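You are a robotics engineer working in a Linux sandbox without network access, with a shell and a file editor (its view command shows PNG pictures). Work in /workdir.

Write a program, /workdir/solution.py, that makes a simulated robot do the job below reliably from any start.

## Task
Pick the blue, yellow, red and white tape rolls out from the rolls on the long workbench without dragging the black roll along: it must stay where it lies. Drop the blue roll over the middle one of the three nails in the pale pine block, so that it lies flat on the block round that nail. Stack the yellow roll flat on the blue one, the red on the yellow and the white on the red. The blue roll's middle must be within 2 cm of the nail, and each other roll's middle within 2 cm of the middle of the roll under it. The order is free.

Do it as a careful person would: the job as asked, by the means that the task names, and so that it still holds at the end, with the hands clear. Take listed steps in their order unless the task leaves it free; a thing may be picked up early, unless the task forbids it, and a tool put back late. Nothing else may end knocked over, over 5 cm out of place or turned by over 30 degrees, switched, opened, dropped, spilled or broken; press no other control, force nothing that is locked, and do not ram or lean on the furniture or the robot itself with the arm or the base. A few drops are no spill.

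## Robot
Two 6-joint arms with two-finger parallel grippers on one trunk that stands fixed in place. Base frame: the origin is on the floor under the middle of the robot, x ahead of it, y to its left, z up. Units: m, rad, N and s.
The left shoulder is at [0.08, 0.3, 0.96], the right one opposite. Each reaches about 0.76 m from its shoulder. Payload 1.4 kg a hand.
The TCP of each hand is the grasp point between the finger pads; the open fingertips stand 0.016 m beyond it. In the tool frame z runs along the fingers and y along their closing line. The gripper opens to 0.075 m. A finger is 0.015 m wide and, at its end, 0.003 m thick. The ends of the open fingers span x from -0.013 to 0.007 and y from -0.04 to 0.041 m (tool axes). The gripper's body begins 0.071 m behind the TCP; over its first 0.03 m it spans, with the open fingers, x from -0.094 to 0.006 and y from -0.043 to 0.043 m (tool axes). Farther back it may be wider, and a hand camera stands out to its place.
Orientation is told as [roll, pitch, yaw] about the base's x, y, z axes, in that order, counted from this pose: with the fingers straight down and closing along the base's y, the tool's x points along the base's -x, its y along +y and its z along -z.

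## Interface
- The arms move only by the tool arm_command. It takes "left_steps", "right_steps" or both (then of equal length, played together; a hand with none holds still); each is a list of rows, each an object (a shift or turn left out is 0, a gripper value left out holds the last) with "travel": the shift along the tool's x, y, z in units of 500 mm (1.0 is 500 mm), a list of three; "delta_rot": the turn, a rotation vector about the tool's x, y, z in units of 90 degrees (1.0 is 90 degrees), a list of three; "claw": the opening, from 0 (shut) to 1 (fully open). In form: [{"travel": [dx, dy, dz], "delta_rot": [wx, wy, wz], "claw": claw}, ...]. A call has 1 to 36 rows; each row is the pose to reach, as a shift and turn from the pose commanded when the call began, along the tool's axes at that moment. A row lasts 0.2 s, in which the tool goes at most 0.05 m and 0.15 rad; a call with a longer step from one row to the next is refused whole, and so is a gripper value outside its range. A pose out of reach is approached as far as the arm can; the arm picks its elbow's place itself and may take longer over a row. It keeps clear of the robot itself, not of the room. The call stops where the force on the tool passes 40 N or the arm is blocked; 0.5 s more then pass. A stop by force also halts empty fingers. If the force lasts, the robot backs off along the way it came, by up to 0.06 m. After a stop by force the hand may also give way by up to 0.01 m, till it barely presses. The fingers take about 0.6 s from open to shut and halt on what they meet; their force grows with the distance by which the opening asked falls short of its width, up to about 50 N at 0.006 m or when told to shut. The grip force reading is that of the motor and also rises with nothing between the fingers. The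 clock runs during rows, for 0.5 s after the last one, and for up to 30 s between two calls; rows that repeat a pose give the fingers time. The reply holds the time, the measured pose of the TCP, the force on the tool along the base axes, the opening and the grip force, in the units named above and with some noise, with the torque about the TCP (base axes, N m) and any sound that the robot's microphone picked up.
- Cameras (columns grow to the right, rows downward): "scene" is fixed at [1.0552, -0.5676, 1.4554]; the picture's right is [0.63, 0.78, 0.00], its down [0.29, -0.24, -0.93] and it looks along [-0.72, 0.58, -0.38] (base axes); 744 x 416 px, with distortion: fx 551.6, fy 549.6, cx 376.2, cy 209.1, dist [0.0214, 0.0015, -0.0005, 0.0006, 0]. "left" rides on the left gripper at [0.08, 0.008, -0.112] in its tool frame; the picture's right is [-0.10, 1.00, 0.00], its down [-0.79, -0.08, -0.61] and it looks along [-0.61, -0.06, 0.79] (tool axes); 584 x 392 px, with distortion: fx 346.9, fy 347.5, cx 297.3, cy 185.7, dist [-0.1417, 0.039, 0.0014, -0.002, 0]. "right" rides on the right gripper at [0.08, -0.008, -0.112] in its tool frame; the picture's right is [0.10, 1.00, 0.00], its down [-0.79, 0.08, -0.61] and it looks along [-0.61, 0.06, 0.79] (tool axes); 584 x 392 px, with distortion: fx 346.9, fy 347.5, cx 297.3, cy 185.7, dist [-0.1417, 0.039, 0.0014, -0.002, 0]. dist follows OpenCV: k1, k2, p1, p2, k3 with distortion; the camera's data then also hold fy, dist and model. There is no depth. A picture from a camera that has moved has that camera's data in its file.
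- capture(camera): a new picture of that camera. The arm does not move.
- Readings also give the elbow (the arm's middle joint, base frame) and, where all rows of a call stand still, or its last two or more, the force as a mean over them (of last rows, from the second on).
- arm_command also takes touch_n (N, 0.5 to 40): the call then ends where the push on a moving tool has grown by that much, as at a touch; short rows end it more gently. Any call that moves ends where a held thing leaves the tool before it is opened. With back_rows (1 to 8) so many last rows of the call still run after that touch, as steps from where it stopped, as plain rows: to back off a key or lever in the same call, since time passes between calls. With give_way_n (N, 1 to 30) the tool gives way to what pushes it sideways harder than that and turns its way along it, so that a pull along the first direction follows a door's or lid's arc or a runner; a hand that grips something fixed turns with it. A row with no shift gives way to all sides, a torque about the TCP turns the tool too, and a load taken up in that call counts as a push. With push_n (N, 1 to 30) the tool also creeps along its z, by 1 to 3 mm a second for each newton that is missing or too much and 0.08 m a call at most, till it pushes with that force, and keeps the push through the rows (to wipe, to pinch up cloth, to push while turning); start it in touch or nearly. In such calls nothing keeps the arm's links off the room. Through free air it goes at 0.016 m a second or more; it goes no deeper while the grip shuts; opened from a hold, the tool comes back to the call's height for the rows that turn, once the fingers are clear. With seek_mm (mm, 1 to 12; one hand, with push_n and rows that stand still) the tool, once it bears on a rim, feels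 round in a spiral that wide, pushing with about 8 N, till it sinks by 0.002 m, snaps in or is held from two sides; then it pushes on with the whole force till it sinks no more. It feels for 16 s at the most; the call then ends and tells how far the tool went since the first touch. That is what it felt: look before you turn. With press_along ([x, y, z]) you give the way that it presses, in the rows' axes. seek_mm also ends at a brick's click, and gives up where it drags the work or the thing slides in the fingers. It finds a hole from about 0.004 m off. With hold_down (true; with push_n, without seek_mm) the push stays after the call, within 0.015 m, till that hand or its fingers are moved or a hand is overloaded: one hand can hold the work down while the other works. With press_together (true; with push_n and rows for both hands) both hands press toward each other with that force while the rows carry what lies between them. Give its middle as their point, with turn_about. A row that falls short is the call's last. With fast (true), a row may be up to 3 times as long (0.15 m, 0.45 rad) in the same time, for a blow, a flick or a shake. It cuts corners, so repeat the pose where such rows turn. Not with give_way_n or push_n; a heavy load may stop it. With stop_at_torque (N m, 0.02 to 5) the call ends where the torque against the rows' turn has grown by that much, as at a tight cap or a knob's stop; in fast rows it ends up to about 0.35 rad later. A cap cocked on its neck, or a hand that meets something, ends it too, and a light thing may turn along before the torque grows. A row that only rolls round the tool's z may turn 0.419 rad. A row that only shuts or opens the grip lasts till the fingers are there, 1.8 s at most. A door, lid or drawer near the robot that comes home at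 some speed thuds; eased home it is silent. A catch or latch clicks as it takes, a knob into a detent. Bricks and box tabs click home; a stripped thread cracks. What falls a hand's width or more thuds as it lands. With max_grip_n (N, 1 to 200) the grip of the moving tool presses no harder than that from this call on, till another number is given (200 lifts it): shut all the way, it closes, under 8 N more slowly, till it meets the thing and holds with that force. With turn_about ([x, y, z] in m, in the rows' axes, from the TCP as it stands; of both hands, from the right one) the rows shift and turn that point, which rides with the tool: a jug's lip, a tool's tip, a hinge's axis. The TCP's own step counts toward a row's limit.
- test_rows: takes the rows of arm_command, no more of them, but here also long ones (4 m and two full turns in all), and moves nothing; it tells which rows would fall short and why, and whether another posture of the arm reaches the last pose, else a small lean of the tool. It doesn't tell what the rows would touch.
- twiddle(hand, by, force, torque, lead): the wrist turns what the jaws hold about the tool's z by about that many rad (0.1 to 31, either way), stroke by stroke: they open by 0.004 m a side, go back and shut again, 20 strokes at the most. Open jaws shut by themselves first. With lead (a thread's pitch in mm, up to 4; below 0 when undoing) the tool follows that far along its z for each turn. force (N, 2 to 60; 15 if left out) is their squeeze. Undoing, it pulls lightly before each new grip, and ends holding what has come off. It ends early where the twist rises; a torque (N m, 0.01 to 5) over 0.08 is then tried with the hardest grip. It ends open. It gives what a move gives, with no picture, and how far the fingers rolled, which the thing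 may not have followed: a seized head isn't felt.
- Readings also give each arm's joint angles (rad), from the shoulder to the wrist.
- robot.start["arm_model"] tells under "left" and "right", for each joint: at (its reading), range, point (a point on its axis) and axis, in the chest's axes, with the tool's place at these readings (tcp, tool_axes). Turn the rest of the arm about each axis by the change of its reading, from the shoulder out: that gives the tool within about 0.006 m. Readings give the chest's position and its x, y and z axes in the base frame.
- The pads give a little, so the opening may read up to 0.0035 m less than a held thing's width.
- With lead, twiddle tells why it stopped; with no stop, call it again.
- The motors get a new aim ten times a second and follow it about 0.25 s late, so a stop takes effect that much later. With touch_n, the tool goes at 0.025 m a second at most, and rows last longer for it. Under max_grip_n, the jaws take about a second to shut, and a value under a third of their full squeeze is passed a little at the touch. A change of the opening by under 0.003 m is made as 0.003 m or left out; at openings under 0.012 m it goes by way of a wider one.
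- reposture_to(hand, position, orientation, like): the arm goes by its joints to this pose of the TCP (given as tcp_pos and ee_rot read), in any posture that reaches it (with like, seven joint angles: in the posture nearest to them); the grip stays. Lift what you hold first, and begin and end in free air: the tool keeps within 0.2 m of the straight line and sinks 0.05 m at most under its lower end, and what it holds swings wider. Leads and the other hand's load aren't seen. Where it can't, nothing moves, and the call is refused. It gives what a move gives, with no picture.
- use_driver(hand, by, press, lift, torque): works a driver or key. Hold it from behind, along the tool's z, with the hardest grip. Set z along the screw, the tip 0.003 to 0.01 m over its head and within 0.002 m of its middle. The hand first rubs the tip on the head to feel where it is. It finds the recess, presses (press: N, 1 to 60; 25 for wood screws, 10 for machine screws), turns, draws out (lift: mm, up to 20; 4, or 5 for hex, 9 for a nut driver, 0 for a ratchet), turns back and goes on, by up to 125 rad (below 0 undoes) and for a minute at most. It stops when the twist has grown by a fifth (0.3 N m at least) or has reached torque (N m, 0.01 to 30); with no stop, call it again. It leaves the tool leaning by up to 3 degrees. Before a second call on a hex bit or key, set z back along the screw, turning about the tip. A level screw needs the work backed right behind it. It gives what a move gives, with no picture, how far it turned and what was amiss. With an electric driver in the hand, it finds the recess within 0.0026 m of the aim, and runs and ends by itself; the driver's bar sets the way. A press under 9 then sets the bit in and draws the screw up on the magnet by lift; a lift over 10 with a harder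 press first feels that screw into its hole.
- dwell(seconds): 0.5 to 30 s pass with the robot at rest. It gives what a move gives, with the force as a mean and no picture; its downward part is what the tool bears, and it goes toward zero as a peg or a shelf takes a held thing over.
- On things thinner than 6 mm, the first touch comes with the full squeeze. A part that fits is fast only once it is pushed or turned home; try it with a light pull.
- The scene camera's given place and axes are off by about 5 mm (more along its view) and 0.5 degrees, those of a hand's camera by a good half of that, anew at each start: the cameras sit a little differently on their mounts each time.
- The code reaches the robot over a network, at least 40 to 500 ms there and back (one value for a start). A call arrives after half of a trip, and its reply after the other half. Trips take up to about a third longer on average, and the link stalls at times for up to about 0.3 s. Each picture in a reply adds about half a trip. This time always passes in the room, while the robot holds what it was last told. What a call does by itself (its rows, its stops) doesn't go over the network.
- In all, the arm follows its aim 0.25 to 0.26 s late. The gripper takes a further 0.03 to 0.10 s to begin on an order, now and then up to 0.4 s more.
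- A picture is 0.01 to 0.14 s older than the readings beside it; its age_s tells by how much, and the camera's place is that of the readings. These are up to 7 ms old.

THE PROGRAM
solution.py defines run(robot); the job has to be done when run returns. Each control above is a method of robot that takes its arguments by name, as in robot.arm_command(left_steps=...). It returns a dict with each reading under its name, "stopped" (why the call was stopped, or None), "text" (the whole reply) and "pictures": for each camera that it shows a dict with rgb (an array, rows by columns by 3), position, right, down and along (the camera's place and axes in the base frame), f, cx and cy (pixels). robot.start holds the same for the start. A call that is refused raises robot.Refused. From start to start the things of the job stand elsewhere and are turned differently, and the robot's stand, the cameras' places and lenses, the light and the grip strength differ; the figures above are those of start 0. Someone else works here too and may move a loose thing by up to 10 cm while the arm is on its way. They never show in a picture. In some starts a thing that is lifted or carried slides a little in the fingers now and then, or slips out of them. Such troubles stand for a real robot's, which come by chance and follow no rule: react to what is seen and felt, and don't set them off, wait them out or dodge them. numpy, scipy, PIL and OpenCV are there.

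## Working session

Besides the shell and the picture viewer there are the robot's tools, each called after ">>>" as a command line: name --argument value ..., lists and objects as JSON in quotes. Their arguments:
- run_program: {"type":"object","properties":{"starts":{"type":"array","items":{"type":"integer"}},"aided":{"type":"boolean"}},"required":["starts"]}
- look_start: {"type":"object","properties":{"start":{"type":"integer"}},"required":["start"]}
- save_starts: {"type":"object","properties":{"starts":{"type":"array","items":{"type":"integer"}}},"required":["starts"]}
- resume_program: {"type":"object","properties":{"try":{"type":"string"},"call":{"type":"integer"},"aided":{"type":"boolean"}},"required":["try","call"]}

Start 0 reads:
time: 0.0
left_tcp_pos: [0.3036, 0.2999, 0.8895]
left_ee_rot: [0.005, 0.007, -0.009]
left_wrist_force: [0.2, -0.6, -0.4]
left_ft_torque: [0.03, 0.01, 0.02]
left_opening: 0.075
left_gripper_force: 0.0
left_joint angles: [0.005, 0.131, 0.0, 2.054, 0.963, 1.576, -0.005]
left_elbow: [0.1152, 0.3001, 1.222]
right_tcp_pos: [0.3052, -0.2991, 0.8845]
right_ee_rot: [0.005, 0.0, 0.004]
right_wrist_force: [0.0, -0.5, -0.5]
right_ft_torque: [-0.01, -0.01, 0.01]
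right_opening: 0.075
right_gripper_force: 0.0
right_joint angles: [0.0, 0.138, 0.0, 2.066, 0.937, 1.566, -0.003]
right_elbow: [0.1159, -0.3001, 1.2211]
chest position: [0.0, -0.0, 0.9599]
chest axes: [[1.0, 0.0, 0.0], [0.0, 1.0, 0.0], [0.0, 0.0, 1.0]]
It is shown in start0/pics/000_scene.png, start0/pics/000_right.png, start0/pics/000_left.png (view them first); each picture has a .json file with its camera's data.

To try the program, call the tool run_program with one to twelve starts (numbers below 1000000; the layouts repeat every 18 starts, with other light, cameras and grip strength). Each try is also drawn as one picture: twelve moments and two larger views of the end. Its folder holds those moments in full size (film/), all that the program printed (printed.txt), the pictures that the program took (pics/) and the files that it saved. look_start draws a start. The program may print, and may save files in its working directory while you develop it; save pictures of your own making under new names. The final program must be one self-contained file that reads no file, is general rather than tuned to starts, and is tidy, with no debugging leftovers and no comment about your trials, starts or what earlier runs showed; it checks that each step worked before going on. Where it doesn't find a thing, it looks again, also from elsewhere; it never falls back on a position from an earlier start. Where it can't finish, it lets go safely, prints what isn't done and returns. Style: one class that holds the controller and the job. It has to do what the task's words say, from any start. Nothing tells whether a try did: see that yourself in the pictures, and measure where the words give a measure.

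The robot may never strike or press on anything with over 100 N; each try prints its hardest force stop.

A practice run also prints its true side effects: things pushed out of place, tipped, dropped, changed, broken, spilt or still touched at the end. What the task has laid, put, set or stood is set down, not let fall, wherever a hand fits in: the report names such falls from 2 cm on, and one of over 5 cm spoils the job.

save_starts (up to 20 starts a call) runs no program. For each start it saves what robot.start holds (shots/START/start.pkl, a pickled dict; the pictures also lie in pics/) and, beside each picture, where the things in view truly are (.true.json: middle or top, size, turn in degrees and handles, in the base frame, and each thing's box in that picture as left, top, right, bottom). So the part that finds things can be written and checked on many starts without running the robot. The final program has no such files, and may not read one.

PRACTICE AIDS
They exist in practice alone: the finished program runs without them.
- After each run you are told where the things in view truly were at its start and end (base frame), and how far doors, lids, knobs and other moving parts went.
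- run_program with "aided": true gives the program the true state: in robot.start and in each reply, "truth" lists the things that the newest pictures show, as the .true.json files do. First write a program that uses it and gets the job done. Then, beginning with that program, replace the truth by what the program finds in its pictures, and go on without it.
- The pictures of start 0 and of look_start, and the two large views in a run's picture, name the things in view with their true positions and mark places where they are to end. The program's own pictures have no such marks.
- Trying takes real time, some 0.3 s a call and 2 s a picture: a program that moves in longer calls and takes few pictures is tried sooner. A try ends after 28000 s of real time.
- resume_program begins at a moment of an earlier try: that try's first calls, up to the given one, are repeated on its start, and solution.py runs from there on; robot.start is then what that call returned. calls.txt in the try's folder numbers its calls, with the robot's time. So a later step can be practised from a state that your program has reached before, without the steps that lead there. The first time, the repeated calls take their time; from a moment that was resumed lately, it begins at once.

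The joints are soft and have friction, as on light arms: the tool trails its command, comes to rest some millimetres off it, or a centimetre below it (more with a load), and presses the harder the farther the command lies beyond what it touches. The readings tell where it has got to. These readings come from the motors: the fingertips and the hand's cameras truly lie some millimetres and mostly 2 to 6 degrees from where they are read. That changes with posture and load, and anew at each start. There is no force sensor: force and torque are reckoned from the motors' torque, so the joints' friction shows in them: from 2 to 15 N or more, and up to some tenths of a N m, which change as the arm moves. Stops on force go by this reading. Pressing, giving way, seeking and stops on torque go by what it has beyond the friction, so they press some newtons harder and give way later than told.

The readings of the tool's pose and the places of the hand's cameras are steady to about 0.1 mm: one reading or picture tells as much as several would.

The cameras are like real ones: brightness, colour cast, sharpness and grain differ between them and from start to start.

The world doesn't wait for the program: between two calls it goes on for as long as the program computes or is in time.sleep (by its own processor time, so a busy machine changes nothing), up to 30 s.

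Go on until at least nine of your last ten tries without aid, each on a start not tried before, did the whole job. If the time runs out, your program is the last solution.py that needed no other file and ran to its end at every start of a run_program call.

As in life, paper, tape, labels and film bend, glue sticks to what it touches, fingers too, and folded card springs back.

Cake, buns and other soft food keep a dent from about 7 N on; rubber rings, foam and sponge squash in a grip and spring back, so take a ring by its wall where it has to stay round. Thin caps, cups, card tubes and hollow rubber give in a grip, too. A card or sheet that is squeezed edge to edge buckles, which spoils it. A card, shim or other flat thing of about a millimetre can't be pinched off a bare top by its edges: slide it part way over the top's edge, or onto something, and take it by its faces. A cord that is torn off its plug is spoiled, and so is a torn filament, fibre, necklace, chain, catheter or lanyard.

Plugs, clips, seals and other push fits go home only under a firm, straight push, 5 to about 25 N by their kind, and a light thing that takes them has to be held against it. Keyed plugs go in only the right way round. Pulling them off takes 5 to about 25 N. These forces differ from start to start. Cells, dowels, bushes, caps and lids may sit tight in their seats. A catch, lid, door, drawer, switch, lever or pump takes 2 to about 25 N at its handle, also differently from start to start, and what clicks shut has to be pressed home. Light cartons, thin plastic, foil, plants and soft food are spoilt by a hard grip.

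```bash
cd /workdir && ls -laR . | head -50 && cat start0/pics/*.json && nproc && free -g && python3 -c "import cv2, scipy, numpy, sys; print(cv2.__version__, scipy.__version__, numpy.__version__, sys.version)"
```

```text
.:
total 16
drwxr-xr-x  4 agent agent 4096 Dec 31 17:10 .
drwxr-xr-x 22 root  root  4096 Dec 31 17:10 ..
drwxr-xr-x  2 agent agent 4096 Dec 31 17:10 pics
drwxr-xr-x  3 agent agent 4096 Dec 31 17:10 start0

./pics:
total 8
drwxr-xr-x 2 agent agent 4096 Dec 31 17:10 .
drwxr-xr-x 4 agent agent 4096 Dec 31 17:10 ..

./start0:
total 12
drwxr-xr-x 3 agent agent 4096 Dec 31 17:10 .
drwxr-xr-x 4 agent agent 4096 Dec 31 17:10 ..
drwxr-xr-x 2 agent agent 4096 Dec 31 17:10 pics

./start0/pics:
total 1216
drwxr-xr-x 2 agent agent   4096 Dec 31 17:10 .
drwxr-xr-x 3 agent agent   4096 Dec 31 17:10 ..
-rw-r--r-- 1 agent agent    276 Jan  1  1970 000_left.json
-rw-r--r-- 1 agent agent 328320 Jan  1  1970 000_left.png
-rw-r--r-- 1 agent agent    276 Jan  1  1970 000_right.json
-rw-r--r-- 1 agent agent 358529 Jan  1  1970 000_right.png
-rw-r--r-- 1 agent agent    275 Jan  1  1970 000_scene.json
-rw-r--r-- 1 agent agent 532082 Jan  1  1970 000_scene.png
{"position": [0.2237, 0.3079, 1.0017], "right": [0.1055, 0.9943, 0.0072], "down": [0.7908, -0.0884, 0.6056], "along": [0.6029, -0.0582, -0.7957], "f": 346.9, "cx": 297.3, "cy": 185.7, "fy": 347.5, "dist": [-0.1417, 0.039, 0.0014, -0.002, 0], "model": "radial", "age_s": 0.096}{"position": [0.2257, -0.3075, 0.9956], "right": [-0.1021, 0.9947, 0.0086], "down": [0.7862, 0.0754, 0.6134], "along": [0.6096, 0.0694, -0.7897], "f": 346.9, "cx": 297.3, "cy": 185.7, "fy": 347.5, "dist": [-0.1417, 0.039, 0.0014, -0.002, 0], "model": "radial", "age_s": 0.104}{"position": [1.0552, -0.5676, 1.4554], "right": [0.6275, 0.7786, 0.0], "down":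 [0.2921, -0.2354, -0.927], "along": [-0.7218, 0.5816, -0.3752], "f": 551.6, "cx": 376.2, "cy": 209.1, "fy": 549.6, "dist": [0.0214, 0.0015, -0.0005, 0.0006, 0], "model": "radial", "age_s": 0.111}2
               total        used        free      shared  buff/cache   available
Mem:               3           0           3           0           0           3
Swap:              0           0           0
4.12.0 1.16.1 2.3.5 3.13.15 (main, Aug  5 2026, 12:25:43) [GCC 15.3.0]
```

View /workdir/start0/pics/000_scene.png

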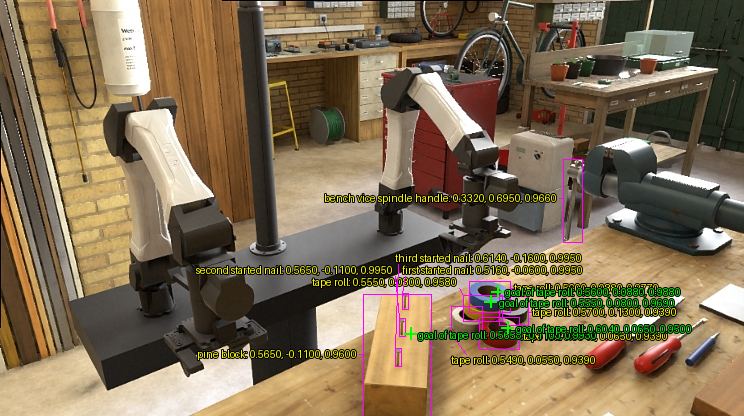

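View /workdir/start0/pics/000_right.png

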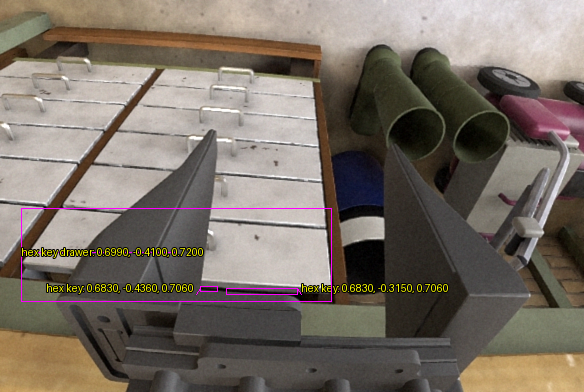

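View /workdir/start0/pics/000_left.png

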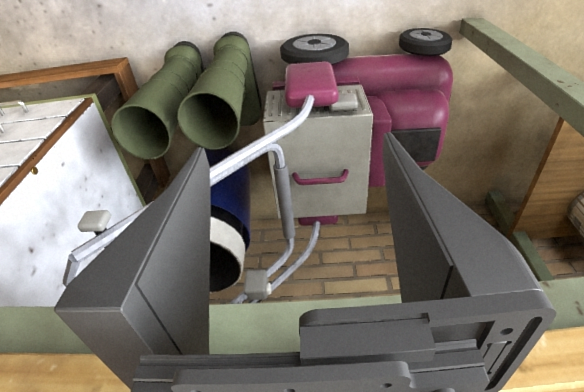

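>>> save_starts --starts '[0,1,2,3,4,5,6,7,8,9,10,11,12,13,14,15,16,17]'

```text
shots/0: start.pkl, pics/000_scene.true.json, pics/000_right.true.json, pics/000_left.true.json
shots/1: start.pkl, pics/000_scene.true.json, pics/000_right.true.json, pics/000_left.true.json
shots/2: start.pkl, pics/000_scene.true.json, pics/000_right.true.json, pics/000_left.true.json
shots/3: start.pkl, pics/000_scene.true.json, pics/000_right.true.json, pics/000_left.true.json
shots/4: start.pkl, pics/000_scene.true.json, pics/000_right.true.json, pics/000_left.true.json
shots/5: start.pkl, pics/000_scene.true.json, pics/000_right.true.json, pics/000_left.true.json
shots/6: start.pkl, pics/000_scene.true.json, pics/000_right.true.json, pics/000_left.true.json
shots/7: start.pkl, pics/000_scene.true.json, pics/000_right.true.json, pics/000_left.true.json
shots/8: start.pkl, pics/000_scene.true.json, pics/000_right.true.json, pics/000_left.true.json
shots/9: start.pkl, pics/000_scene.true.json, pics/000_right.true.json, pics/000_left.true.json
shots/10: start.pkl, pics/000_scene.true.json, pics/000_right.true.json, pics/000_left.true.json
shots/11: start.pkl, pics/000_scene.true.json, pics/000_right.true.json, pics/000_left.true.json
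shots/12: start.pkl, pics/000_scene.true.json, pics/000_right.true.json, pics/000_left.true.json
shots/13: start.pkl, pics/000_scene.true.json, pics/000_right.true.json, pics/000_left.true.json
shots/14: start.pkl, pics/000_scene.true.json, pics/000_right.true.json, pics/000_left.true.json
shots/15: start.pkl, pics/000_scene.true.json, pics/000_right.true.json, pics/000_left.true.json
shots/16: start.pkl, pics/000_scene.true.json, pics/000_right.true.json, pics/000_left.true.json
shots/17: start.pkl, pics/000_scene.true.json, pics/000_right.true.json, pics/000_left.true.json
```

>>> look_start --start 1

```text
time: 0.0
left_tcp_pos: [0.3058, 0.3002, 0.8849]
left_ee_rot: [-0.007, -0.002, 0.0]
left_wrist_force: [-0.5, 0.0, 0.3]
left_ft_torque: [-0.01, -0.01, 0.0]
left_opening: 0.0751
left_gripper_force: 0.1
left_joint angles: [-0.003, 0.138, 0.0, 2.066, 0.937, 1.564, -0.003]
left_elbow: [0.116, 0.3001, 1.2219]
right_tcp_pos: [0.3065, -0.302, 0.8844]
right_ee_rot: [-0.005, -0.003, 0.002]
right_wrist_force: [0.4, 0.3, -0.2]
right_ft_torque: [-0.02, 0.03, -0.04]
right_opening: 0.0751
right_gripper_force: 0.0
right_joint angles: [-0.003, 0.14, 0.0, 2.065, 0.934, 1.576, -0.005]
right_elbow: [0.117, -0.2999, 1.221]
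chest position: [0.0003, 0.0001, 0.96]
chest axes: [[1.0, 0.0, 0.0], [0.0, 1.0, 0.0], [0.0, 0.0, 1.0]]
pictures: runs/002_start1/pics/000_scene.png, runs/002_start1/pics/000_right.png, runs/002_start1/pics/000_left.png
```

```bash
cd /workdir && ls shots/0 shots/0/pics && cat shots/0/pics/000_scene.true.json && python3 -c "
import pickle
s=pickle.load(open('shots/0/start.pkl','rb'))
for k,v in s.items():
    if k=='pictures':
        for c,p in v.items(): print(c,{a:(b if a!='rgb' else b.shape) for a,b in p.items()})
    else: print(k,repr(v))
"
```

```text
shots/0:
pics
start.pkl

shots/0/pics:
000_left.json
000_left.png
000_left.true.json
000_right.json
000_right.png
000_right.true.json
000_scene.json
000_scene.png
000_scene.true.json
{"time_s": 0.0, "things": [{"name": "tape roll", "centre": [0.56, 0.088, 0.977], "size": [0.062, 0.072, 0.019], "yaw": -180.0, "tilt": 0, "foot_top_z": [0.968, 0.987], "box": [469, 281, 510, 312]}, {"name": "pine block", "centre": [0.565, -0.11, 0.96], "size": [0.22, 0.08, 0.06], "yaw": -45.0, "tilt": 0, "foot_top_z": [0.93, 0.99], "box": [363, 294, 431, 418]}, {"name": "tape roll", "centre": [0.555, 0.08, 0.958], "size": [0.059, 0.068, 0.019], "yaw": 180.0, "tilt": 0, "foot_top_z": [0.949, 0.968], "box": [463, 295, 502, 321]}, {"name": "tape roll", "centre": [0.604, 0.065, 0.939], "size": [0.057, 0.066, 0.019], "yaw": -180.0, "tilt": 0, "foot_top_z": [0.93, 0.949], "box": [479, 317, 519, 349]}, {"name": "tape roll", "centre": [0.549, 0.055, 0.939], "size": [0.053, 0.061, 0.019], "yaw": -180.0, "tilt": 0, "foot_top_z": [0.93, 0.949], "box": [451, 306, 482, 334]}, {"name": "tape roll", "centre": [0.57, 0.13, 0.939], "size": [0.062, 0.071, 0.019], "yaw": -180.0, "tilt": 0, "foot_top_z": [0.93, 0.949], "box": [499, 296, 528, 325]}, {"name":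 "first started nail", "centre": [0.516, -0.06, 0.995], "moves": "slides", "axis": [0.0, 0.0, -1.0], "now": 0.0, "shut_open": [0.0, 0.023], "box": [402, 293, 408, 309]}, {"name": "second started nail", "centre": [0.565, -0.11, 0.995], "moves": "slides", "axis": [0.0, 0.0, -1.0], "now": 0.0, "shut_open": [0.0, 0.023], "box": [399, 318, 405, 336]}, {"name": "third started nail", "centre": [0.614, -0.16, 0.995], "moves": "slides", "axis": [0.0, 0.0, -1.0], "now": 0.0, "shut_open": [0.0, 0.023], "box": [395, 348, 401, 366]}, {"name": "bench vice spindle handle", "centre": [0.332, 0.695, 0.966], "handles": [[0.332, 0.695, 0.85]], "moves": "turns", "axis": [-1.0, 0.0, 0.0], "pivot": [0.34, 0.695, 1.01], "now": -0.0, "shut_open": [0.0, 4320.0], "box": [563, 159, 582, 242]}, {"name": "hex key", "centre": [0.683, -0.315, 0.706], "size": [0.107, 0.034, 0.006], "yaw": -89.0, "tilt": 0, "foot_top_z": [0.703, 0.709]}, {"name": "hex key", "centre": [0.683, -0.436, 0.706], "size": [0.107, 0.034, 0.006], "yaw": -92.0, "tilt": 0, "foot_top_z": [0.703, 0.709]}, {"name": "hex key drawer", "centre": [0.699, -0.41, 0.72], "handles": [[0.513, -0.41, 0.737]], "moves": "slides", "axis": [-1.0, 0.0, 0.0], "now": 0.0, "shut_open": [0.0, 0.296]}]}stopped None
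text 'time: 0.0\nleft_tcp_pos: [0.3036, 0.2999, 0.8895]\nleft_ee_rot: [0.005, 0.007, -0.009]\nleft_wrist_force: [0.2, -0.6, -0.4]\nleft_ft_torque: [0.03, 0.01, 0.02]\nleft_opening: 0.075\nleft_gripper_force: 0.0\nleft_joint angles: [0.005, 0.131, 0.0, 2.054, 0.963, 1.576, -0.005]\nleft_elbow: [0.1152, 0.3001, 1.222]\nright_tcp_pos: [0.3052, -0.2991, 0.8845]\nright_ee_rot: [0.005, 0.0, 0.004]\nright_wrist_force: [0.0, -0.5, -0.5]\nright_ft_torque: [-0.01, -0.01, 0.01]\nright_opening: 0.075\nright_gripper_force: 0.0\nright_joint angles: [0.0, 0.138, 0.0, 2.066, 0.937, 1.566, -0.003]\nright_elbow: [0.1159, -0.3001, 1.2211]\nchest position: [0.0, -0.0, 0.9599]\nchest axes: [[1.0, 0.0, 0.0], [0.0, 1.0, 0.0], [0.0, 0.0, 1.0]]'
time 0.0
left_tcp_pos [0.3036, 0.2999, 0.8895]
left_ee_rot [0.005, 0.007, -0.009]
left_wrist_force [0.2, -0.6, -0.4]
left_ft_torque [0.03, 0.01, 0.02]
left_opening 0.075
left_gripper_force 0.0
left_joint angles [0.005, 0.131, 0.0, 2.054, 0.963, 1.576, -0.005]
left_elbow [0.1152, 0.3001, 1.222]
right_tcp_pos [0.3052, -0.2991, 0.8845]
right_ee_rot [0.005, 0.0, 0.004]
right_wrist_force [0.0, -0.5, -0.5]
right_ft_torque [-0.01, -0.01, 0.01]
right_opening 0.075
right_gripper_force 0.0
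right_joint angles [0.0, 0.138, 0.0, 2.066, 0.937, 1.566, -0.003]
right_elbow [0.1159, -0.3001, 1.2211]
chest position [0.0, -0.0, 0.9599]
chest axes [[1.0, 0.0, 0.0], [0.0, 1.0, 0.0], [0.0, 0.0, 1.0]]
scene {'position': array([ 1.0552, -0.5676,  1.4554]), 'right': array([0.6275, 0.7786, 0.    ]), 'down': array([ 0.2921, -0.2354, -0.927 ]), 'along': array([-0.7218,  0.5816, -0.3752]), 'f': 551.6, 'cx': 376.2, 'cy': 209.1, 'fy': 549.6, 'dist': array([ 0.0214,  0.0015, -0.0005,  0.0006,  0.    ]), 'model': 'radial', 'age_s': 0.111, 'rgb': (416, 744, 3)}
right {'position': array([ 0.2257, -0.3075,  0.9956]), 'right': array([-0.1021,  0.9947,  0.0086]), 'down': array([0.7862, 0.0754, 0.6134]), 'along': array([ 0.6096,  0.0694, -0.7897]), 'f': 346.9, 'cx': 297.3, 'cy': 185.7, 'fy': 347.5, 'dist': array([-0.1417,  0.039 ,  0.0014, -0.002 ,  0.    ]), 'model': 'radial', 'age_s': 0.104, 'rgb': (392, 584, 3)}
left {'position': array([0.2237, 0.3079, 1.0017]), 'right': array([0.1055, 0.9943, 0.0072]), 'down': array([ 0.7908, -0.0884,  0.6056]), 'along': array([ 0.6029, -0.0582, -0.7957]), 'f': 346.9, 'cx': 297.3, 'cy': 185.7, 'fy': 347.5, 'dist': array([-0.1417,  0.039 ,  0.0014, -0.002 ,  0.    ]), 'model': 'radial', 'age_s': 0.096, 'rgb': (392, 584, 3)}
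arm_model {'left': {'at': [0.00506, 0.13125, 0.0, 2.0546, 0.96342, 1.57621, -0.00454], 'range': [[-2.58309, 3.01942], [-1.53589, 2.05949], [0.0, 0.0], [0.03491, 3.05433], [-1.53589, 1.53589], [0.03491, 3.10669], [-2.05949, 2.05949]], 'point': [[0.06, 0.3, -0.0409], [0.08, 0.2999, 0.0], [0.08, 0.2999, 0.0], [0.1145, 0.2997, 0.2617], [0.3493, 0.2985, 0.1694], [0.3882, 0.2983, 0.0951], [0.3484, 0.2987, 0.0601]], 'axis': [[0.0, 0.0, -1.0], [0.0051, 1.0, 0.0], [0.0, 0.0, 0.0], [0.0051, 1.0, 0.0], [0.0051, 1.0, 0.0], [1.0, -0.0051, -0.0077], [0.0077, -0.0054, 1.0]], 'slides': [False, False, False, False, False, False, False], 'tcp': [0.3034, 0.2998, -0.0706], 'tool_axes': [[-0.9999, 0.0096, 0.0078], [0.0096, 0.9999, 0.0053], [-0.0077, 0.0054, -1.0]]}, 'right': {'at': [-0.00052, 0.13806, 0.0, 2.06664, 0.93672, 1.56504, -0.00349], 'range': [[-2.58309, 3.01942], [-1.53589, 2.05949], [0.0, 0.0], [0.03491, 3.05433], [-1.53589, 1.53589], [0.03491, 3.10669], [-2.05949, 2.05949]], 'point': [[0.06, -0.3, -0.0409], [0.08, -0.3, 0.0], [0.08, -0.3, 0.0], [0.1163, -0.3, 0.2615], [0.3493, -0.3001, 0.1647], [0.3888, -0.3002, 0.0908], [0.3493, -0.3, 0.0554]], 'axis': [[0.0, 0.0, 1.0], [0.0006, 1.0, 0.0], [0.0, 0.0, 0.0], [0.0006, 1.0, 0.0], [0.0006, 1.0, 0.0], [-1.0, 0.0006, -0.0003], [0.0003, 0.0058, -1.0]], 'slides': [False, False, False, False, False, False, False], 'tcp': [0.3053, -0.2993, -0.0756], 'tool_axes': [[-1.0, -0.0029, -0.0003], [-0.0029, 1.0, 0.0058], [0.0003, 0.0058, -1.0]]}}
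```

View /workdir/runs/002_start1/pics/000_scene.png

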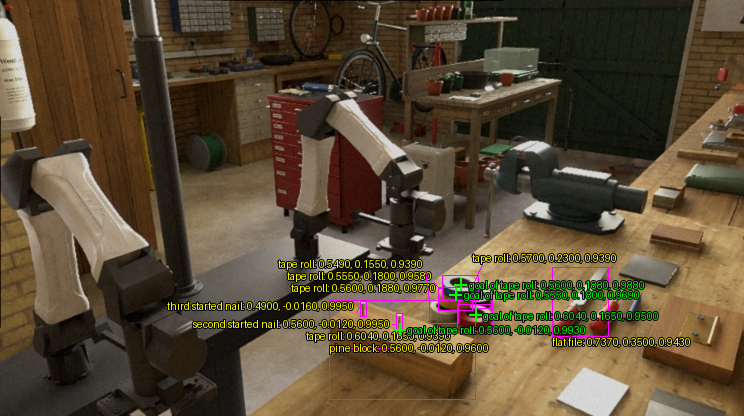

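```bash
cd /workdir && cat > tab.py <<'E'
import json,pickle,cv2,numpy as np
ims=[]
for s in range(18):
    t=json.load(open(f'shots/{s}/pics/000_scene.true.json'))['things']
    st=pickle.load(open(f'shots/{s}/start.pkl','rb'))
    p=st['pictures']['scene']
    print('---',s,p['position'],p['along'],p['f'],st['left_tcp_pos'],st['right_tcp_pos'],st['chest position'])
    bs=[]
    for o in t:
        if 'tape' in o['name'] or 'pine' in o['name'] or 'nail' in o['name']:
            print('  ',o['name'],o['centre'],o.get('size'),o.get('yaw'),o.get('tilt'),o.get('box'))
            if 'box' in o: bs.append(o['box'])
        else: print('        other',o['name'],o['centre'])
    bs=np.array(bs); c=((bs[:,:2].min(0)+bs[:,2:].max(0))/2).astype(int)
    im=cv2.copyMakeBorder(p['rgb'][...,::-1],200,200,200,200,cv2.BORDER_CONSTANT)
    cr=im[c[1]+200-80:c[1]+280,c[0]+200-120:c[0]+320]
    cr=cv2.resize(cr,None,fx=2.5,fy=2.5,interpolation=cv2.INTER_CUBIC)
    cv2.putText(cr,str(s),(5,25),0,0.9,(0,255,0),2)
    ims.append(cr)
for k in range(2):
    cv2.imwrite(f'pics/crops{k}.png',np.vstack([np.hstack(ims[k*9+i*3:k*9+i*3+3]) for i in range(3)]))
E
python3 tab.py
```

```text
--- 0 [ 1.0552 -0.5676  1.4554] [-0.7218  0.5816 -0.3752] 551.6 [0.3036, 0.2999, 0.8895] [0.3052, -0.2991, 0.8845] [0.0, -0.0, 0.9599]
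   tape roll [0.56, 0.088, 0.977] [0.062, 0.072, 0.019] -180.0 0 [469, 281, 510, 312]
   pine block [0.565, -0.11, 0.96] [0.22, 0.08, 0.06] -45.0 0 [363, 294, 431, 418]
   tape roll [0.555, 0.08, 0.958] [0.059, 0.068, 0.019] 180.0 0 [463, 295, 502, 321]
   tape roll [0.604, 0.065, 0.939] [0.057, 0.066, 0.019] -180.0 0 [479, 317, 519, 349]
   tape roll [0.549, 0.055, 0.939] [0.053, 0.061, 0.019] -180.0 0 [451, 306, 482, 334]
   tape roll [0.57, 0.13, 0.939] [0.062, 0.071, 0.019] -180.0 0 [499, 296, 528, 325]
   first started nail [0.516, -0.06, 0.995] None None None [402, 293, 408, 309]
   second started nail [0.565, -0.11, 0.995] None None None [399, 318, 405, 336]
   third started nail [0.614, -0.16, 0.995] None None None [395, 348, 401, 366]
        other bench vice spindle handle [0.332, 0.695, 0.966]
        other hex key [0.683, -0.315, 0.706]
        other hex key [0.683, -0.436, 0.706]
        other hex key drawer [0.699, -0.41, 0.72]
--- 1 [ 0.9792 -0.6331  1.4662] [-0.5615  0.7526 -0.344 ] 551.6 [0.3058, 0.3002, 0.8849] [0.3065, -0.302, 0.8844] [0.0003, 0.0001, 0.96]
   tape roll [0.56, 0.188, 0.977] [0.062, 0.072, 0.019] -180.0 0 [442, 275, 478, 300]
   pine block [0.56, -0.012, 0.96] [0.22, 0.08, 0.06] -177.0 0 [329, 300, 475, 399]
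   tape roll [0.555, 0.18, 0.958] [0.059, 0.068, 0.019] 180.0 0 [438, 287, 472, 310]
   tape roll [0.604, 0.165, 0.939] [0.057, 0.066, 0.019] -180.0 0 [457, 304, 492, 331]
   tape roll [0.549, 0.155, 0.939] [0.053, 0.061, 0.019] -180.0 0 [429, 300, 458, 323]
   tape roll [0.57, 0.23, 0.939] [0.062, 0.071, 0.019] -180.0 0 [472, 286, 492, 308]
   third started nail [0.49, -0.016, 0.995] None None None [360, 301, 366, 316]
   second started nail [0.56, -0.012, 0.995] None None None [396, 313, 402, 329]
        other hex key [0.683, -0.336, 0.706]
        other hex key [0.683, -0.215, 0.706]
        other hex key drawer [0.699, -0.31, 0.72]
        other flat file [0.737, 0.35, 0.943]
--- 2 [ 0.5041 -0.8327  1.3091] [ 0.0195  0.9839 -0.1777] 551.6 [0.3971, 0.3017, 0.8856] [0.3981, -0.3004, 0.8845] [0.0, -0.0001, 0.9602]
   tape roll [0.61, 0.088, 0.977] [0.062, 0.072, 0.019] -180.0 0 [406, 290, 444, 313]
   pine block [0.604, -0.116, 0.96] [0.22, 0.08, 0.06] -148.0 0 [355, 319, 513, 418]
   tape roll [0.605, 0.08, 0.958] [0.059, 0.068, 0.019] 180.0 0 [404, 306, 441, 325]
   tape roll [0.654, 0.065, 0.939] [0.057, 0.066, 0.019] -180.0 0 [436, 315, 467, 328]
   tape roll [0.599, 0.055, 0.939] [0.053, 0.061, 0.019] -180.0 0 [404, 320, 437, 336]
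   tape roll [0.62, 0.13, 0.939] [0.062, 0.071, 0.019] -180.0 0 [441, 307, 445, 316]
   second started nail [0.604, -0.116, 0.995] None None None [432, 324, 440, 343]
   first started nail [0.663, -0.079, 0.995] None None None [470, 315, 477, 333]
        other bench vice spindle handle [0.382, 0.695, 0.966]
        other hex key drawer [0.749, -0.41, 0.72]
        other flat file [0.787, 0.25, 0.943]
        other bench vice moving jaw [0.52, 0.695, 1.025]
        other drill bit drawer [0.749, -0.41, 0.627]
--- 3 [ 1.0189 -0.6235  1.4128] [-0.6566  0.6755 -0.3356] 549.3 [0.3067, 0.3, 0.8848] [0.3061, -0.2996, 0.8844] [0.0001, -0.0, 0.9601]
   tape roll [0.56, 0.238, 0.977] [0.062, 0.072, 0.019] -180.0 0 [509, 248, 546, 272]
   pine block [0.552, 0.032, 0.96] [0.22, 0.08, 0.06] 9.0 0 [387, 265, 533, 357]
   tape roll [0.555, 0.23, 0.958] [0.059, 0.068, 0.019] 180.0 0 [504, 260, 540, 282]
   tape roll [0.604, 0.215, 0.939] [0.057, 0.066, 0.019] -180.0 0 [523, 278, 559, 303]
   tape roll [0.549, 0.205, 0.939] [0.053, 0.061, 0.019] -180.0 0 [495, 272, 525, 294]
   tape roll [0.57, 0.28, 0.939] [0.062, 0.071, 0.019] -180.0 0 [538, 262, 560, 283]
   first started nail [0.483, 0.022, 0.995] None None None [418, 264, 424, 280]
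   second started nail [0.552, 0.032, 0.995] None None None [455, 276, 461, 291]
        other hex key [0.683, -0.286, 0.706]
   third started nail [0.621, 0.042, 0.995] None None None [496, 287, 503, 304]
        other hex key [0.683, -0.165, 0.706]
        other hex key drawer [0.699, -0.26, 0.72]
        other flat file [0.737, 0.4, 0.943]
--- 4 [ 0.8789 -0.7402  1.3323] [-0.4722  0.8557 -0.2118] 551.6 [0.307, 0.3001, 0.8857] [0.306, -0.2994, 0.8845] [0.0001, 0.0001, 0.9601]
   tape roll [0.56, 0.138, 0.977] [0.062, 0.072, 0.019] -180.0 0 [440, 282, 478, 304]
   pine block [0.558, -0.062, 0.96] [0.22, 0.08, 0.06] 126.0 0 [373, 300, 455, 409]
   tape roll [0.555, 0.13, 0.958] [0.059, 0.068, 0.019] 180.0 0 [436, 296, 472, 316]
   tape roll [0.604, 0.115, 0.939] [0.057, 0.066, 0.019] -180.0 0 [459, 310, 495, 335]
   tape roll [0.549, 0.105, 0.939] [0.053, 0.061, 0.019] -180.0 0 [429, 308, 460, 330]
   tape roll [0.57, 0.18, 0.939] [0.062, 0.071, 0.019] -180.0 0 [471, 296, 489, 312]
   first started nail [0.599, -0.119, 0.995] None None None [415, 332, 422, 351]
   second started nail [0.558, -0.062, 0.995] None None None [406, 311, 412, 328]
   third started nail [0.517, -0.005, 0.995] None None None [398, 294, 404, 310]
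        other hex key [0.683, -0.265, 0.706]
        other hex key [0.683, -0.386, 0.706]
        other hex key drawer [0.699, -0.36, 0.72]
        other flat file [0.737, 0.3, 0.943]
--- 5 [0.6851 0.8205 1.2612] [-0.2097 -0.9676 -0.1407] 551.6 [0.3973, 0.301, 0.8856] [0.3978, -0.3016, 0.8845] [0.0, -0.0002, 0.9598]
   tape roll [0.61, 0.088, 0.977] [0.062, 0.072, 0.019] -180.0 0 [295, 324, 343, 354]
   pine block [0.617, -0.111, 0.96] [0.22, 0.08, 0.06] -83.0 0 [269, 272, 342, 346]
   tape roll [0.605, 0.08, 0.958] [0.059, 0.068, 0.019] 180.0 0 [300, 340, 345, 365]
   tape roll [0.654, 0.065, 0.939] [0.057, 0.066, 0.019] -180.0 0 [264, 346, 306, 376]
   tape roll [0.599, 0.055, 0.939] [0.053, 0.061, 0.019] -180.0 0 [332, 356, 344, 366]
   third started nail [0.625, -0.18, 0.995] None None None [292, 265, 297, 279]
   tape roll [0.62, 0.13, 0.939] [0.062, 0.071, 0.019] -180.0 0 [290, 362, 341, 397]
   second started nail [0.617, -0.111, 0.995] None None None [299, 275, 305, 289]
   first started nail [0.609, -0.042, 0.995] None None None [308, 285, 314, 301]
        other hex key drawer [0.749, -0.41, 0.72]
        other flat file [0.787, 0.25, 0.943]
        other drill bit drawer [0.749, -0.41, 0.627]
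--- 6 [ 0.9223 -0.7329  1.3123] [-0.5114  0.8406 -0.1788] 551.6 [0.3081, 0.2978, 0.8846] [0.3045, -0.2998, 0.884] [-0.0001, -0.0001, 0.9599]
   tape roll [0.56, 0.138, 0.977] [0.062, 0.072, 0.019] -180.0 0 [438, 295, 476, 318]
   pine block [0.561, -0.061, 0.96] [0.22, 0.08, 0.06] -9.0 0 [331, 313, 483, 413]
   tape roll [0.555, 0.13, 0.958] [0.059, 0.068, 0.019] 180.0 0 [434, 308, 470, 329]
   tape roll [0.604, 0.115, 0.939] [0.057, 0.066, 0.019] -180.0 0 [457, 324, 494, 349]
   tape roll [0.549, 0.105, 0.939] [0.053, 0.061, 0.019] -180.0 0 [426, 321, 457, 341]
   tape roll [0.57, 0.18, 0.939] [0.062, 0.071, 0.019] -180.0 0 [469, 310, 489, 328]
   first started nail [0.492, -0.05, 0.995] None None None [364, 309, 370, 326]
   second started nail [0.561, -0.061, 0.995] None None None [400, 320, 407, 339]
        other hex key [0.683, -0.265, 0.706]
   third started nail [0.63, -0.072, 0.995] None None None [441, 333, 447, 352]
        other hex key [0.683, -0.386, 0.706]
        other hex key drawer [0.699, -0.36, 0.72]
        other flat file [0.737, 0.3, 0.943]
--- 7 [ 1.0332 -0.6343  1.3565] [-0.6517  0.7196 -0.2397] 551.6 [0.3061, 0.3001, 0.8851] [0.3064, -0.3001, 0.8844] [-0.0, 0.0001, 0.96]
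   tape roll [0.56, 0.088, 0.977] [0.062, 0.072, 0.019] -180.0 0 [433, 300, 474, 327]
   pine block [0.565, -0.11, 0.96] [0.22, 0.08, 0.06] 131.0 0 [339, 316, 408, 418]
   tape roll [0.555, 0.08, 0.958] [0.059, 0.068, 0.019] 180.0 0 [428, 314, 467, 338]
   tape roll [0.604, 0.065, 0.939] [0.057, 0.066, 0.019] -180.0 0 [448, 334, 487, 362]
   tape roll [0.549, 0.055, 0.939] [0.053, 0.061, 0.019] -180.0 0 [418, 327, 450, 353]
   tape roll [0.57, 0.13, 0.939] [0.062, 0.071, 0.019] -180.0 0 [465, 316, 492, 340]
   second started nail [0.565, -0.11, 0.995] None None None [371, 331, 378, 350]
   third started nail [0.519, -0.057, 0.995] None None None [373, 310, 379, 328]
   first started nail [0.611, -0.163, 0.995] None None None [371, 356, 378, 377]
        other bench vice spindle handle [0.332, 0.695, 0.966]
        other hex key [0.683, -0.315, 0.706]
        other hex key drawer [0.699, -0.41, 0.72]
--- 8 [ 1.0093 -0.6779  1.3094] [-0.5826  0.7954 -0.1669] 551.6 [0.3064, 0.2975, 0.8849] [0.3089, -0.3026, 0.885] [-0.0002, 0.0001, 0.9599]
   tape roll [0.56, 0.188, 0.977] [0.062, 0.072, 0.019] -180.0 0 [440, 292, 477, 314]
   pine block [0.561, -0.01, 0.96] [0.22, 0.08, 0.06] 32.0 0 [322, 317, 473, 382]
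   tape roll [0.555, 0.18, 0.958] [0.059, 0.068, 0.019] 180.0 0 [436, 304, 471, 323]
   tape roll [0.604, 0.165, 0.939] [0.057, 0.066, 0.019] -180.0 0 [468, 320, 492, 345]
   tape roll [0.549, 0.155, 0.939] [0.053, 0.061, 0.019] -180.0 0 [428, 316, 439, 321]
   tape roll [0.57, 0.23, 0.939] [0.062, 0.071, 0.019] -180.0 0 [470, 307, 491, 325]
   first started nail [0.502, -0.047, 0.995] None None None [349, 311, 355, 328]
   second started nail [0.561, -0.01, 0.995] None None None [395, 312, 401, 330]
        other hex key [0.683, -0.336, 0.706]
        other hex key [0.683, -0.215, 0.706]
        other hex key drawer [0.699, -0.31, 0.72]
   third started nail [0.62, 0.027, 0.995] None None None [441, 314, 447, 332]
        other flat file [0.737, 0.35, 0.943]
--- 9 [ 0.5649 -0.8448  1.302 ] [-0.1151  0.9755 -0.1875] 551.6 [0.3061, 0.3019, 0.8858] [0.3069, -0.2998, 0.885] [-0.0001, 0.0, 0.9599]
   tape roll [0.56, 0.088, 0.977] [0.062, 0.072, 0.019] -180.0 0 [414, 277, 453, 300]
   pine block [0.553, -0.12, 0.96] [0.22, 0.08, 0.06] -6.0 0 [342, 313, 509, 391]
   tape roll [0.555, 0.08, 0.958] [0.059, 0.068, 0.019] 180.0 0 [412, 293, 449, 312]
   tape roll [0.604, 0.065, 0.939] [0.057, 0.066, 0.019] -180.0 0 [442, 303, 477, 322]
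   tape roll [0.549, 0.055, 0.939] [0.053, 0.061, 0.019] -180.0 0 [410, 307, 443, 320]
   first started nail [0.483, -0.113, 0.995] None None None [374, 308, 380, 325]
   tape roll [0.57, 0.13, 0.939] [0.062, 0.071, 0.019] -180.0 0 [449, 292, 457, 304]
   second started nail [0.553, -0.12, 0.995] None None None [424, 311, 430, 329]
   third started nail [0.623, -0.127, 0.995] None None None [475, 315, 482, 333]
        other bench vice spindle handle [0.332, 0.695, 0.966]
        other hex key [0.683, -0.315, 0.706]
        other hex key drawer [0.699, -0.41, 0.72]
        other bench vice moving jaw [0.47, 0.695, 1.025]
--- 10 [1.0903 0.5077 1.4549] [-0.777  -0.4439 -0.4464] 516.0 [0.3076, 0.2978, 0.8854] [0.3065, -0.3014, 0.8843] [-0.0, -0.0, 0.9601]
   tape roll [0.56, 0.238, 0.977] [0.062, 0.072, 0.019] -180.0 0 [367, 298, 412, 337]
   pine block [0.558, 0.033, 0.96] [0.22, 0.08, 0.06] -117.0 0 [230, 235, 334, 347]
   tape roll [0.555, 0.23, 0.958] [0.059, 0.068, 0.019] 180.0 0 [364, 313, 406, 343]
   tape roll [0.604, 0.215, 0.939] [0.057, 0.066, 0.019] -180.0 0 [338, 331, 382, 370]
   tape roll [0.549, 0.205, 0.939] [0.053, 0.061, 0.019] -180.0 0 [355, 311, 367, 332]
   tape roll [0.57, 0.28, 0.939] [0.062, 0.071, 0.019] -180.0 0 [388, 331, 435, 373]
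   first started nail [0.59, 0.095, 0.995] None None None [293, 276, 298, 292]
   third started nail [0.526, -0.029, 0.995] None None None [256, 236, 262, 251]
   second started nail [0.558, 0.033, 0.995] None None None [273, 256, 279, 270]
        other hex key [0.683, -0.286, 0.706]
        other hex key [0.683, -0.165, 0.706]
        other hex key drawer [0.699, -0.26, 0.72]
        other wrench socket [0.626, -0.573, 0.721]
--- 11 [ 0.9667 -0.6253  1.4473] [-0.6208  0.6835 -0.3838] 532.6 [0.3087, 0.2982, 0.8848] [0.3063, -0.3004, 0.8846] [0.0001, -0.0, 0.9598]
   tape roll [0.56, 0.188, 0.977] [0.062, 0.072, 0.019] -180.0 0 [486, 251, 523, 276]
   pine block [0.559, -0.011, 0.96] [0.22, 0.08, 0.06] -75.0 0 [390, 265, 486, 378]
   tape roll [0.555, 0.18, 0.958] [0.059, 0.068, 0.019] 180.0 0 [482, 262, 515, 285]
   tape roll [0.604, 0.165, 0.939] [0.057, 0.066, 0.019] -180.0 0 [500, 280, 536, 307]
   tape roll [0.549, 0.155, 0.939] [0.053, 0.061, 0.019] -180.0 0 [484, 280, 502, 297]
   tape roll [0.57, 0.23, 0.939] [0.062, 0.071, 0.019] -180.0 0 [515, 263, 536, 284]
   first started nail [0.541, 0.057, 0.995] None None None [454, 266, 460, 280]
   third started nail [0.577, -0.079, 0.995] None None None [423, 307, 429, 323]
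   second started nail [0.559, -0.011, 0.995] None None None [440, 285, 445, 300]
        other hex key [0.683, -0.215, 0.706]
        other hex key drawer [0.699, -0.31, 0.72]
        other flat file [0.737, 0.35, 0.943]
--- 12 [ 0.8737 -0.7311  1.3671] [-0.4823  0.834  -0.2681] 551.6 [0.3076, 0.3, 0.8851] [0.303, -0.3001, 0.8843] [-0.0001, 0.0001, 0.9599]
   tape roll [0.56, 0.088, 0.977] [0.062, 0.072, 0.019] -180.0 0 [436, 285, 477, 311]
   pine block [0.562, -0.111, 0.96] [0.22, 0.08, 0.06] 119.0 0 [373, 307, 440, 418]
   tape roll [0.555, 0.08, 0.958] [0.059, 0.068, 0.019] 180.0 0 [432, 300, 470, 323]
   tape roll [0.604, 0.065, 0.939] [0.057, 0.066, 0.019] -180.0 0 [457, 316, 495, 344]
   tape roll [0.549, 0.055, 0.939] [0.053, 0.061, 0.019] -180.0 0 [428, 312, 457, 337]
   tape roll [0.57, 0.13, 0.939] [0.062, 0.071, 0.019] -180.0 0 [469, 299, 489, 319]
   first started nail [0.596, -0.172, 0.995] None None None [402, 350, 409, 370]
   second started nail [0.562, -0.111, 0.995] None None None [400, 324, 407, 342]
   third started nail [0.528, -0.05, 0.995] None None None [399, 302, 405, 319]
        other bench vice spindle handle [0.332, 0.695, 0.966]
        other hex key [0.683, -0.315, 0.706]
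        other hex key [0.683, -0.436, 0.706]
        other hex key drawer [0.699, -0.41, 0.72]
        other bench vice moving jaw [0.47, 0.695, 1.025]
--- 13 [ 0.0883 -1.4665  1.6862] [ 0.2316  0.8926 -0.3869] 551.6 [0.3066, 0.3001, 0.8846] [0.3052, -0.3024, 0.8843] [0.0002, 0.0001, 0.9601]
   tape roll [0.56, 0.088, 0.977] [0.062, 0.072, 0.019] -180.0 0 [392, 209, 412, 223]
   pine block [0.566, -0.114, 0.96] [0.22, 0.08, 0.06] -126.0 0 [399, 222, 448, 276]
   tape roll [0.555, 0.08, 0.958] [0.059, 0.068, 0.019] 180.0 0 [391, 220, 412, 229]
   tape roll [0.604, 0.065, 0.939] [0.057, 0.066, 0.019] -180.0 0 [410, 221, 423, 234]
   tape roll [0.549, 0.055, 0.939] [0.053, 0.061, 0.019] -180.0 0 [393, 227, 411, 237]
        other bench vice spindle handle [0.332, 0.695, 0.966]
        other hex key [0.683, -0.315, 0.706]
        other hex key [0.683, -0.436, 0.706]
        other hex key drawer [0.699, -0.41, 0.72]
        other bench vice moving jaw [0.47, 0.695, 1.025]
--- 14 [ 0.8879 -0.7328  1.3722] [-0.4496  0.8633 -0.2295] 551.6 [0.306, 0.2978, 0.885] [0.3068, -0.3019, 0.8841] [0.0, 0.0001, 0.9599]
   tape roll [0.56, 0.238, 0.977] [0.062, 0.072, 0.019] -180.0 0 [437, 279, 472, 300]
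   pine block [0.554, 0.028, 0.96] [0.22, 0.08, 0.06] -33.0 0 [355, 296, 470, 395]
   tape roll [0.555, 0.23, 0.958] [0.059, 0.068, 0.019] 180.0 0 [434, 292, 467, 310]
   tape roll [0.604, 0.215, 0.939] [0.057, 0.066, 0.019] -180.0 0 [456, 305, 489, 327]
   tape roll [0.549, 0.205, 0.939] [0.053, 0.061, 0.019] -180.0 0 [428, 303, 457, 323]
   tape roll [0.57, 0.28, 0.939] [0.062, 0.071, 0.019] -180.0 0 [466, 292, 482, 307]
   first started nail [0.495, 0.066, 0.995] None None None [383, 293, 388, 308]
   second started nail [0.554, 0.028, 0.995] None None None [405, 308, 411, 324]
        other hex key [0.683, -0.286, 0.706]
        other hex key [0.683, -0.165, 0.706]
        other hex key drawer [0.699, -0.26, 0.72]
        other flat file [0.737, 0.4, 0.943]
   third started nail [0.613, -0.01, 0.995] None None None [430, 324, 437, 340]
        other wrench socket [0.626, -0.573, 0.721]
--- 15 [ 0.9836 -0.6445  1.4228] [-0.5844  0.7497 -0.3104] 551.6 [0.3065, 0.2977, 0.8844] [0.306, -0.3002, 0.8843] [0.0002, -0.0001, 0.9599]
   tape roll [0.56, 0.138, 0.977] [0.062, 0.072, 0.019] -180.0 0 [445, 284, 483, 310]
   pine block [0.563, -0.063, 0.96] [0.22, 0.08, 0.06] -51.0 0 [371, 303, 433, 418]
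   tape roll [0.555, 0.13, 0.958] [0.059, 0.068, 0.019] 180.0 0 [441, 297, 477, 320]
   tape roll [0.604, 0.115, 0.939] [0.057, 0.066, 0.019] -180.0 0 [461, 315, 498, 343]
   tape roll [0.549, 0.105, 0.939] [0.053, 0.061, 0.019] -180.0 0 [432, 309, 462, 333]
   tape roll [0.57, 0.18, 0.939] [0.062, 0.071, 0.019] -180.0 0 [476, 296, 498, 320]
   second started nail [0.563, -0.063, 0.995] None None None [396, 321, 402, 338]
   third started nail [0.607, -0.118, 0.995] None None None [398, 347, 404, 365]
   first started nail [0.519, -0.008, 0.995] None None None [394, 300, 400, 315]
        other hex key [0.683, -0.265, 0.706]
        other hex key [0.683, -0.386, 0.706]
        other hex key drawer [0.699, -0.36, 0.72]
        other flat file [0.737, 0.3, 0.943]
--- 16 [ 0.763  -0.7817  1.3687] [-0.3126  0.9018 -0.2985] 536.7 [0.398, 0.2999, 0.8849] [0.3962, -0.2993, 0.8842] [0.0001, -0.0001, 0.9601]
   tape roll [0.61, 0.038, 0.977] [0.062, 0.072, 0.019] -180.0 0 [434, 268, 474, 295]
   pine block [0.612, -0.161, 0.96] [0.22, 0.08, 0.06] -123.0 0 [341, 300, 504, 418]
   tape roll [0.605, 0.03, 0.958] [0.059, 0.068, 0.019] 180.0 0 [431, 284, 469, 306]
   tape roll [0.654, 0.015, 0.939] [0.057, 0.066, 0.019] -180.0 0 [467, 298, 497, 317]
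   tape roll [0.599, 0.005, 0.939] [0.053, 0.061, 0.019] -180.0 0 [425, 298, 446, 315]
   third started nail [0.573, -0.219, 0.995] None None None [381, 332, 388, 352]
   second started nail [0.612, -0.161, 0.995] None None None [423, 316, 430, 334]
   tape roll [0.62, 0.08, 0.939] [0.062, 0.071, 0.019] -180.0 0 [469, 281, 483, 299]
   first started nail [0.651, -0.103, 0.995] None None None [461, 300, 467, 319]
        other bench vice spindle handle [0.382, 0.645, 0.966]
        other hex key [0.733, -0.365, 0.706]
        other bench vice moving jaw [0.52, 0.645, 1.025]
        other hex key drawer [0.749, -0.46, 0.72]
        other flat file [0.787, 0.2, 0.943]
        other bench vice swivel body [0.616, 0.645, 1.017]
--- 17 [ 0.9656 -0.7169  1.2492] [-0.6313  0.7578 -0.1652] 538.5 [0.3043, 0.2989, 0.8837] [0.3048, -0.2996, 0.8839] [-0.0002, -0.0, 0.9601]
   tape roll [0.56, 0.088, 0.977] [0.062, 0.072, 0.019] -180.0 0 [477, 277, 517, 300]
   pine block [0.555, -0.111, 0.96] [0.22, 0.08, 0.06] -15.0 0 [361, 288, 506, 390]
   tape roll [0.555, 0.08, 0.958] [0.059, 0.068, 0.019] 180.0 0 [472, 290, 511, 311]
   tape roll [0.604, 0.065, 0.939] [0.057, 0.066, 0.019] -180.0 0 [494, 307, 534, 332]
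   tape roll [0.549, 0.055, 0.939] [0.053, 0.061, 0.019] -180.0 0 [464, 303, 495, 324]
   first started nail [0.487, -0.093, 0.995] None None None [395, 282, 400, 299]
   tape roll [0.57, 0.13, 0.939] [0.062, 0.071, 0.019] -180.0 0 [510, 294, 532, 312]
   second started nail [0.555, -0.111, 0.995] None None None [424, 293, 431, 312]
   third started nail [0.623, -0.129, 0.995] None None None [459, 307, 466, 327]
        other bench vice spindle handle [0.332, 0.695, 0.966]
        other hex key [0.683, -0.315, 0.706]
        other hex key [0.683, -0.436, 0.706]
        other hex key drawer [0.699, -0.41, 0.72]
```

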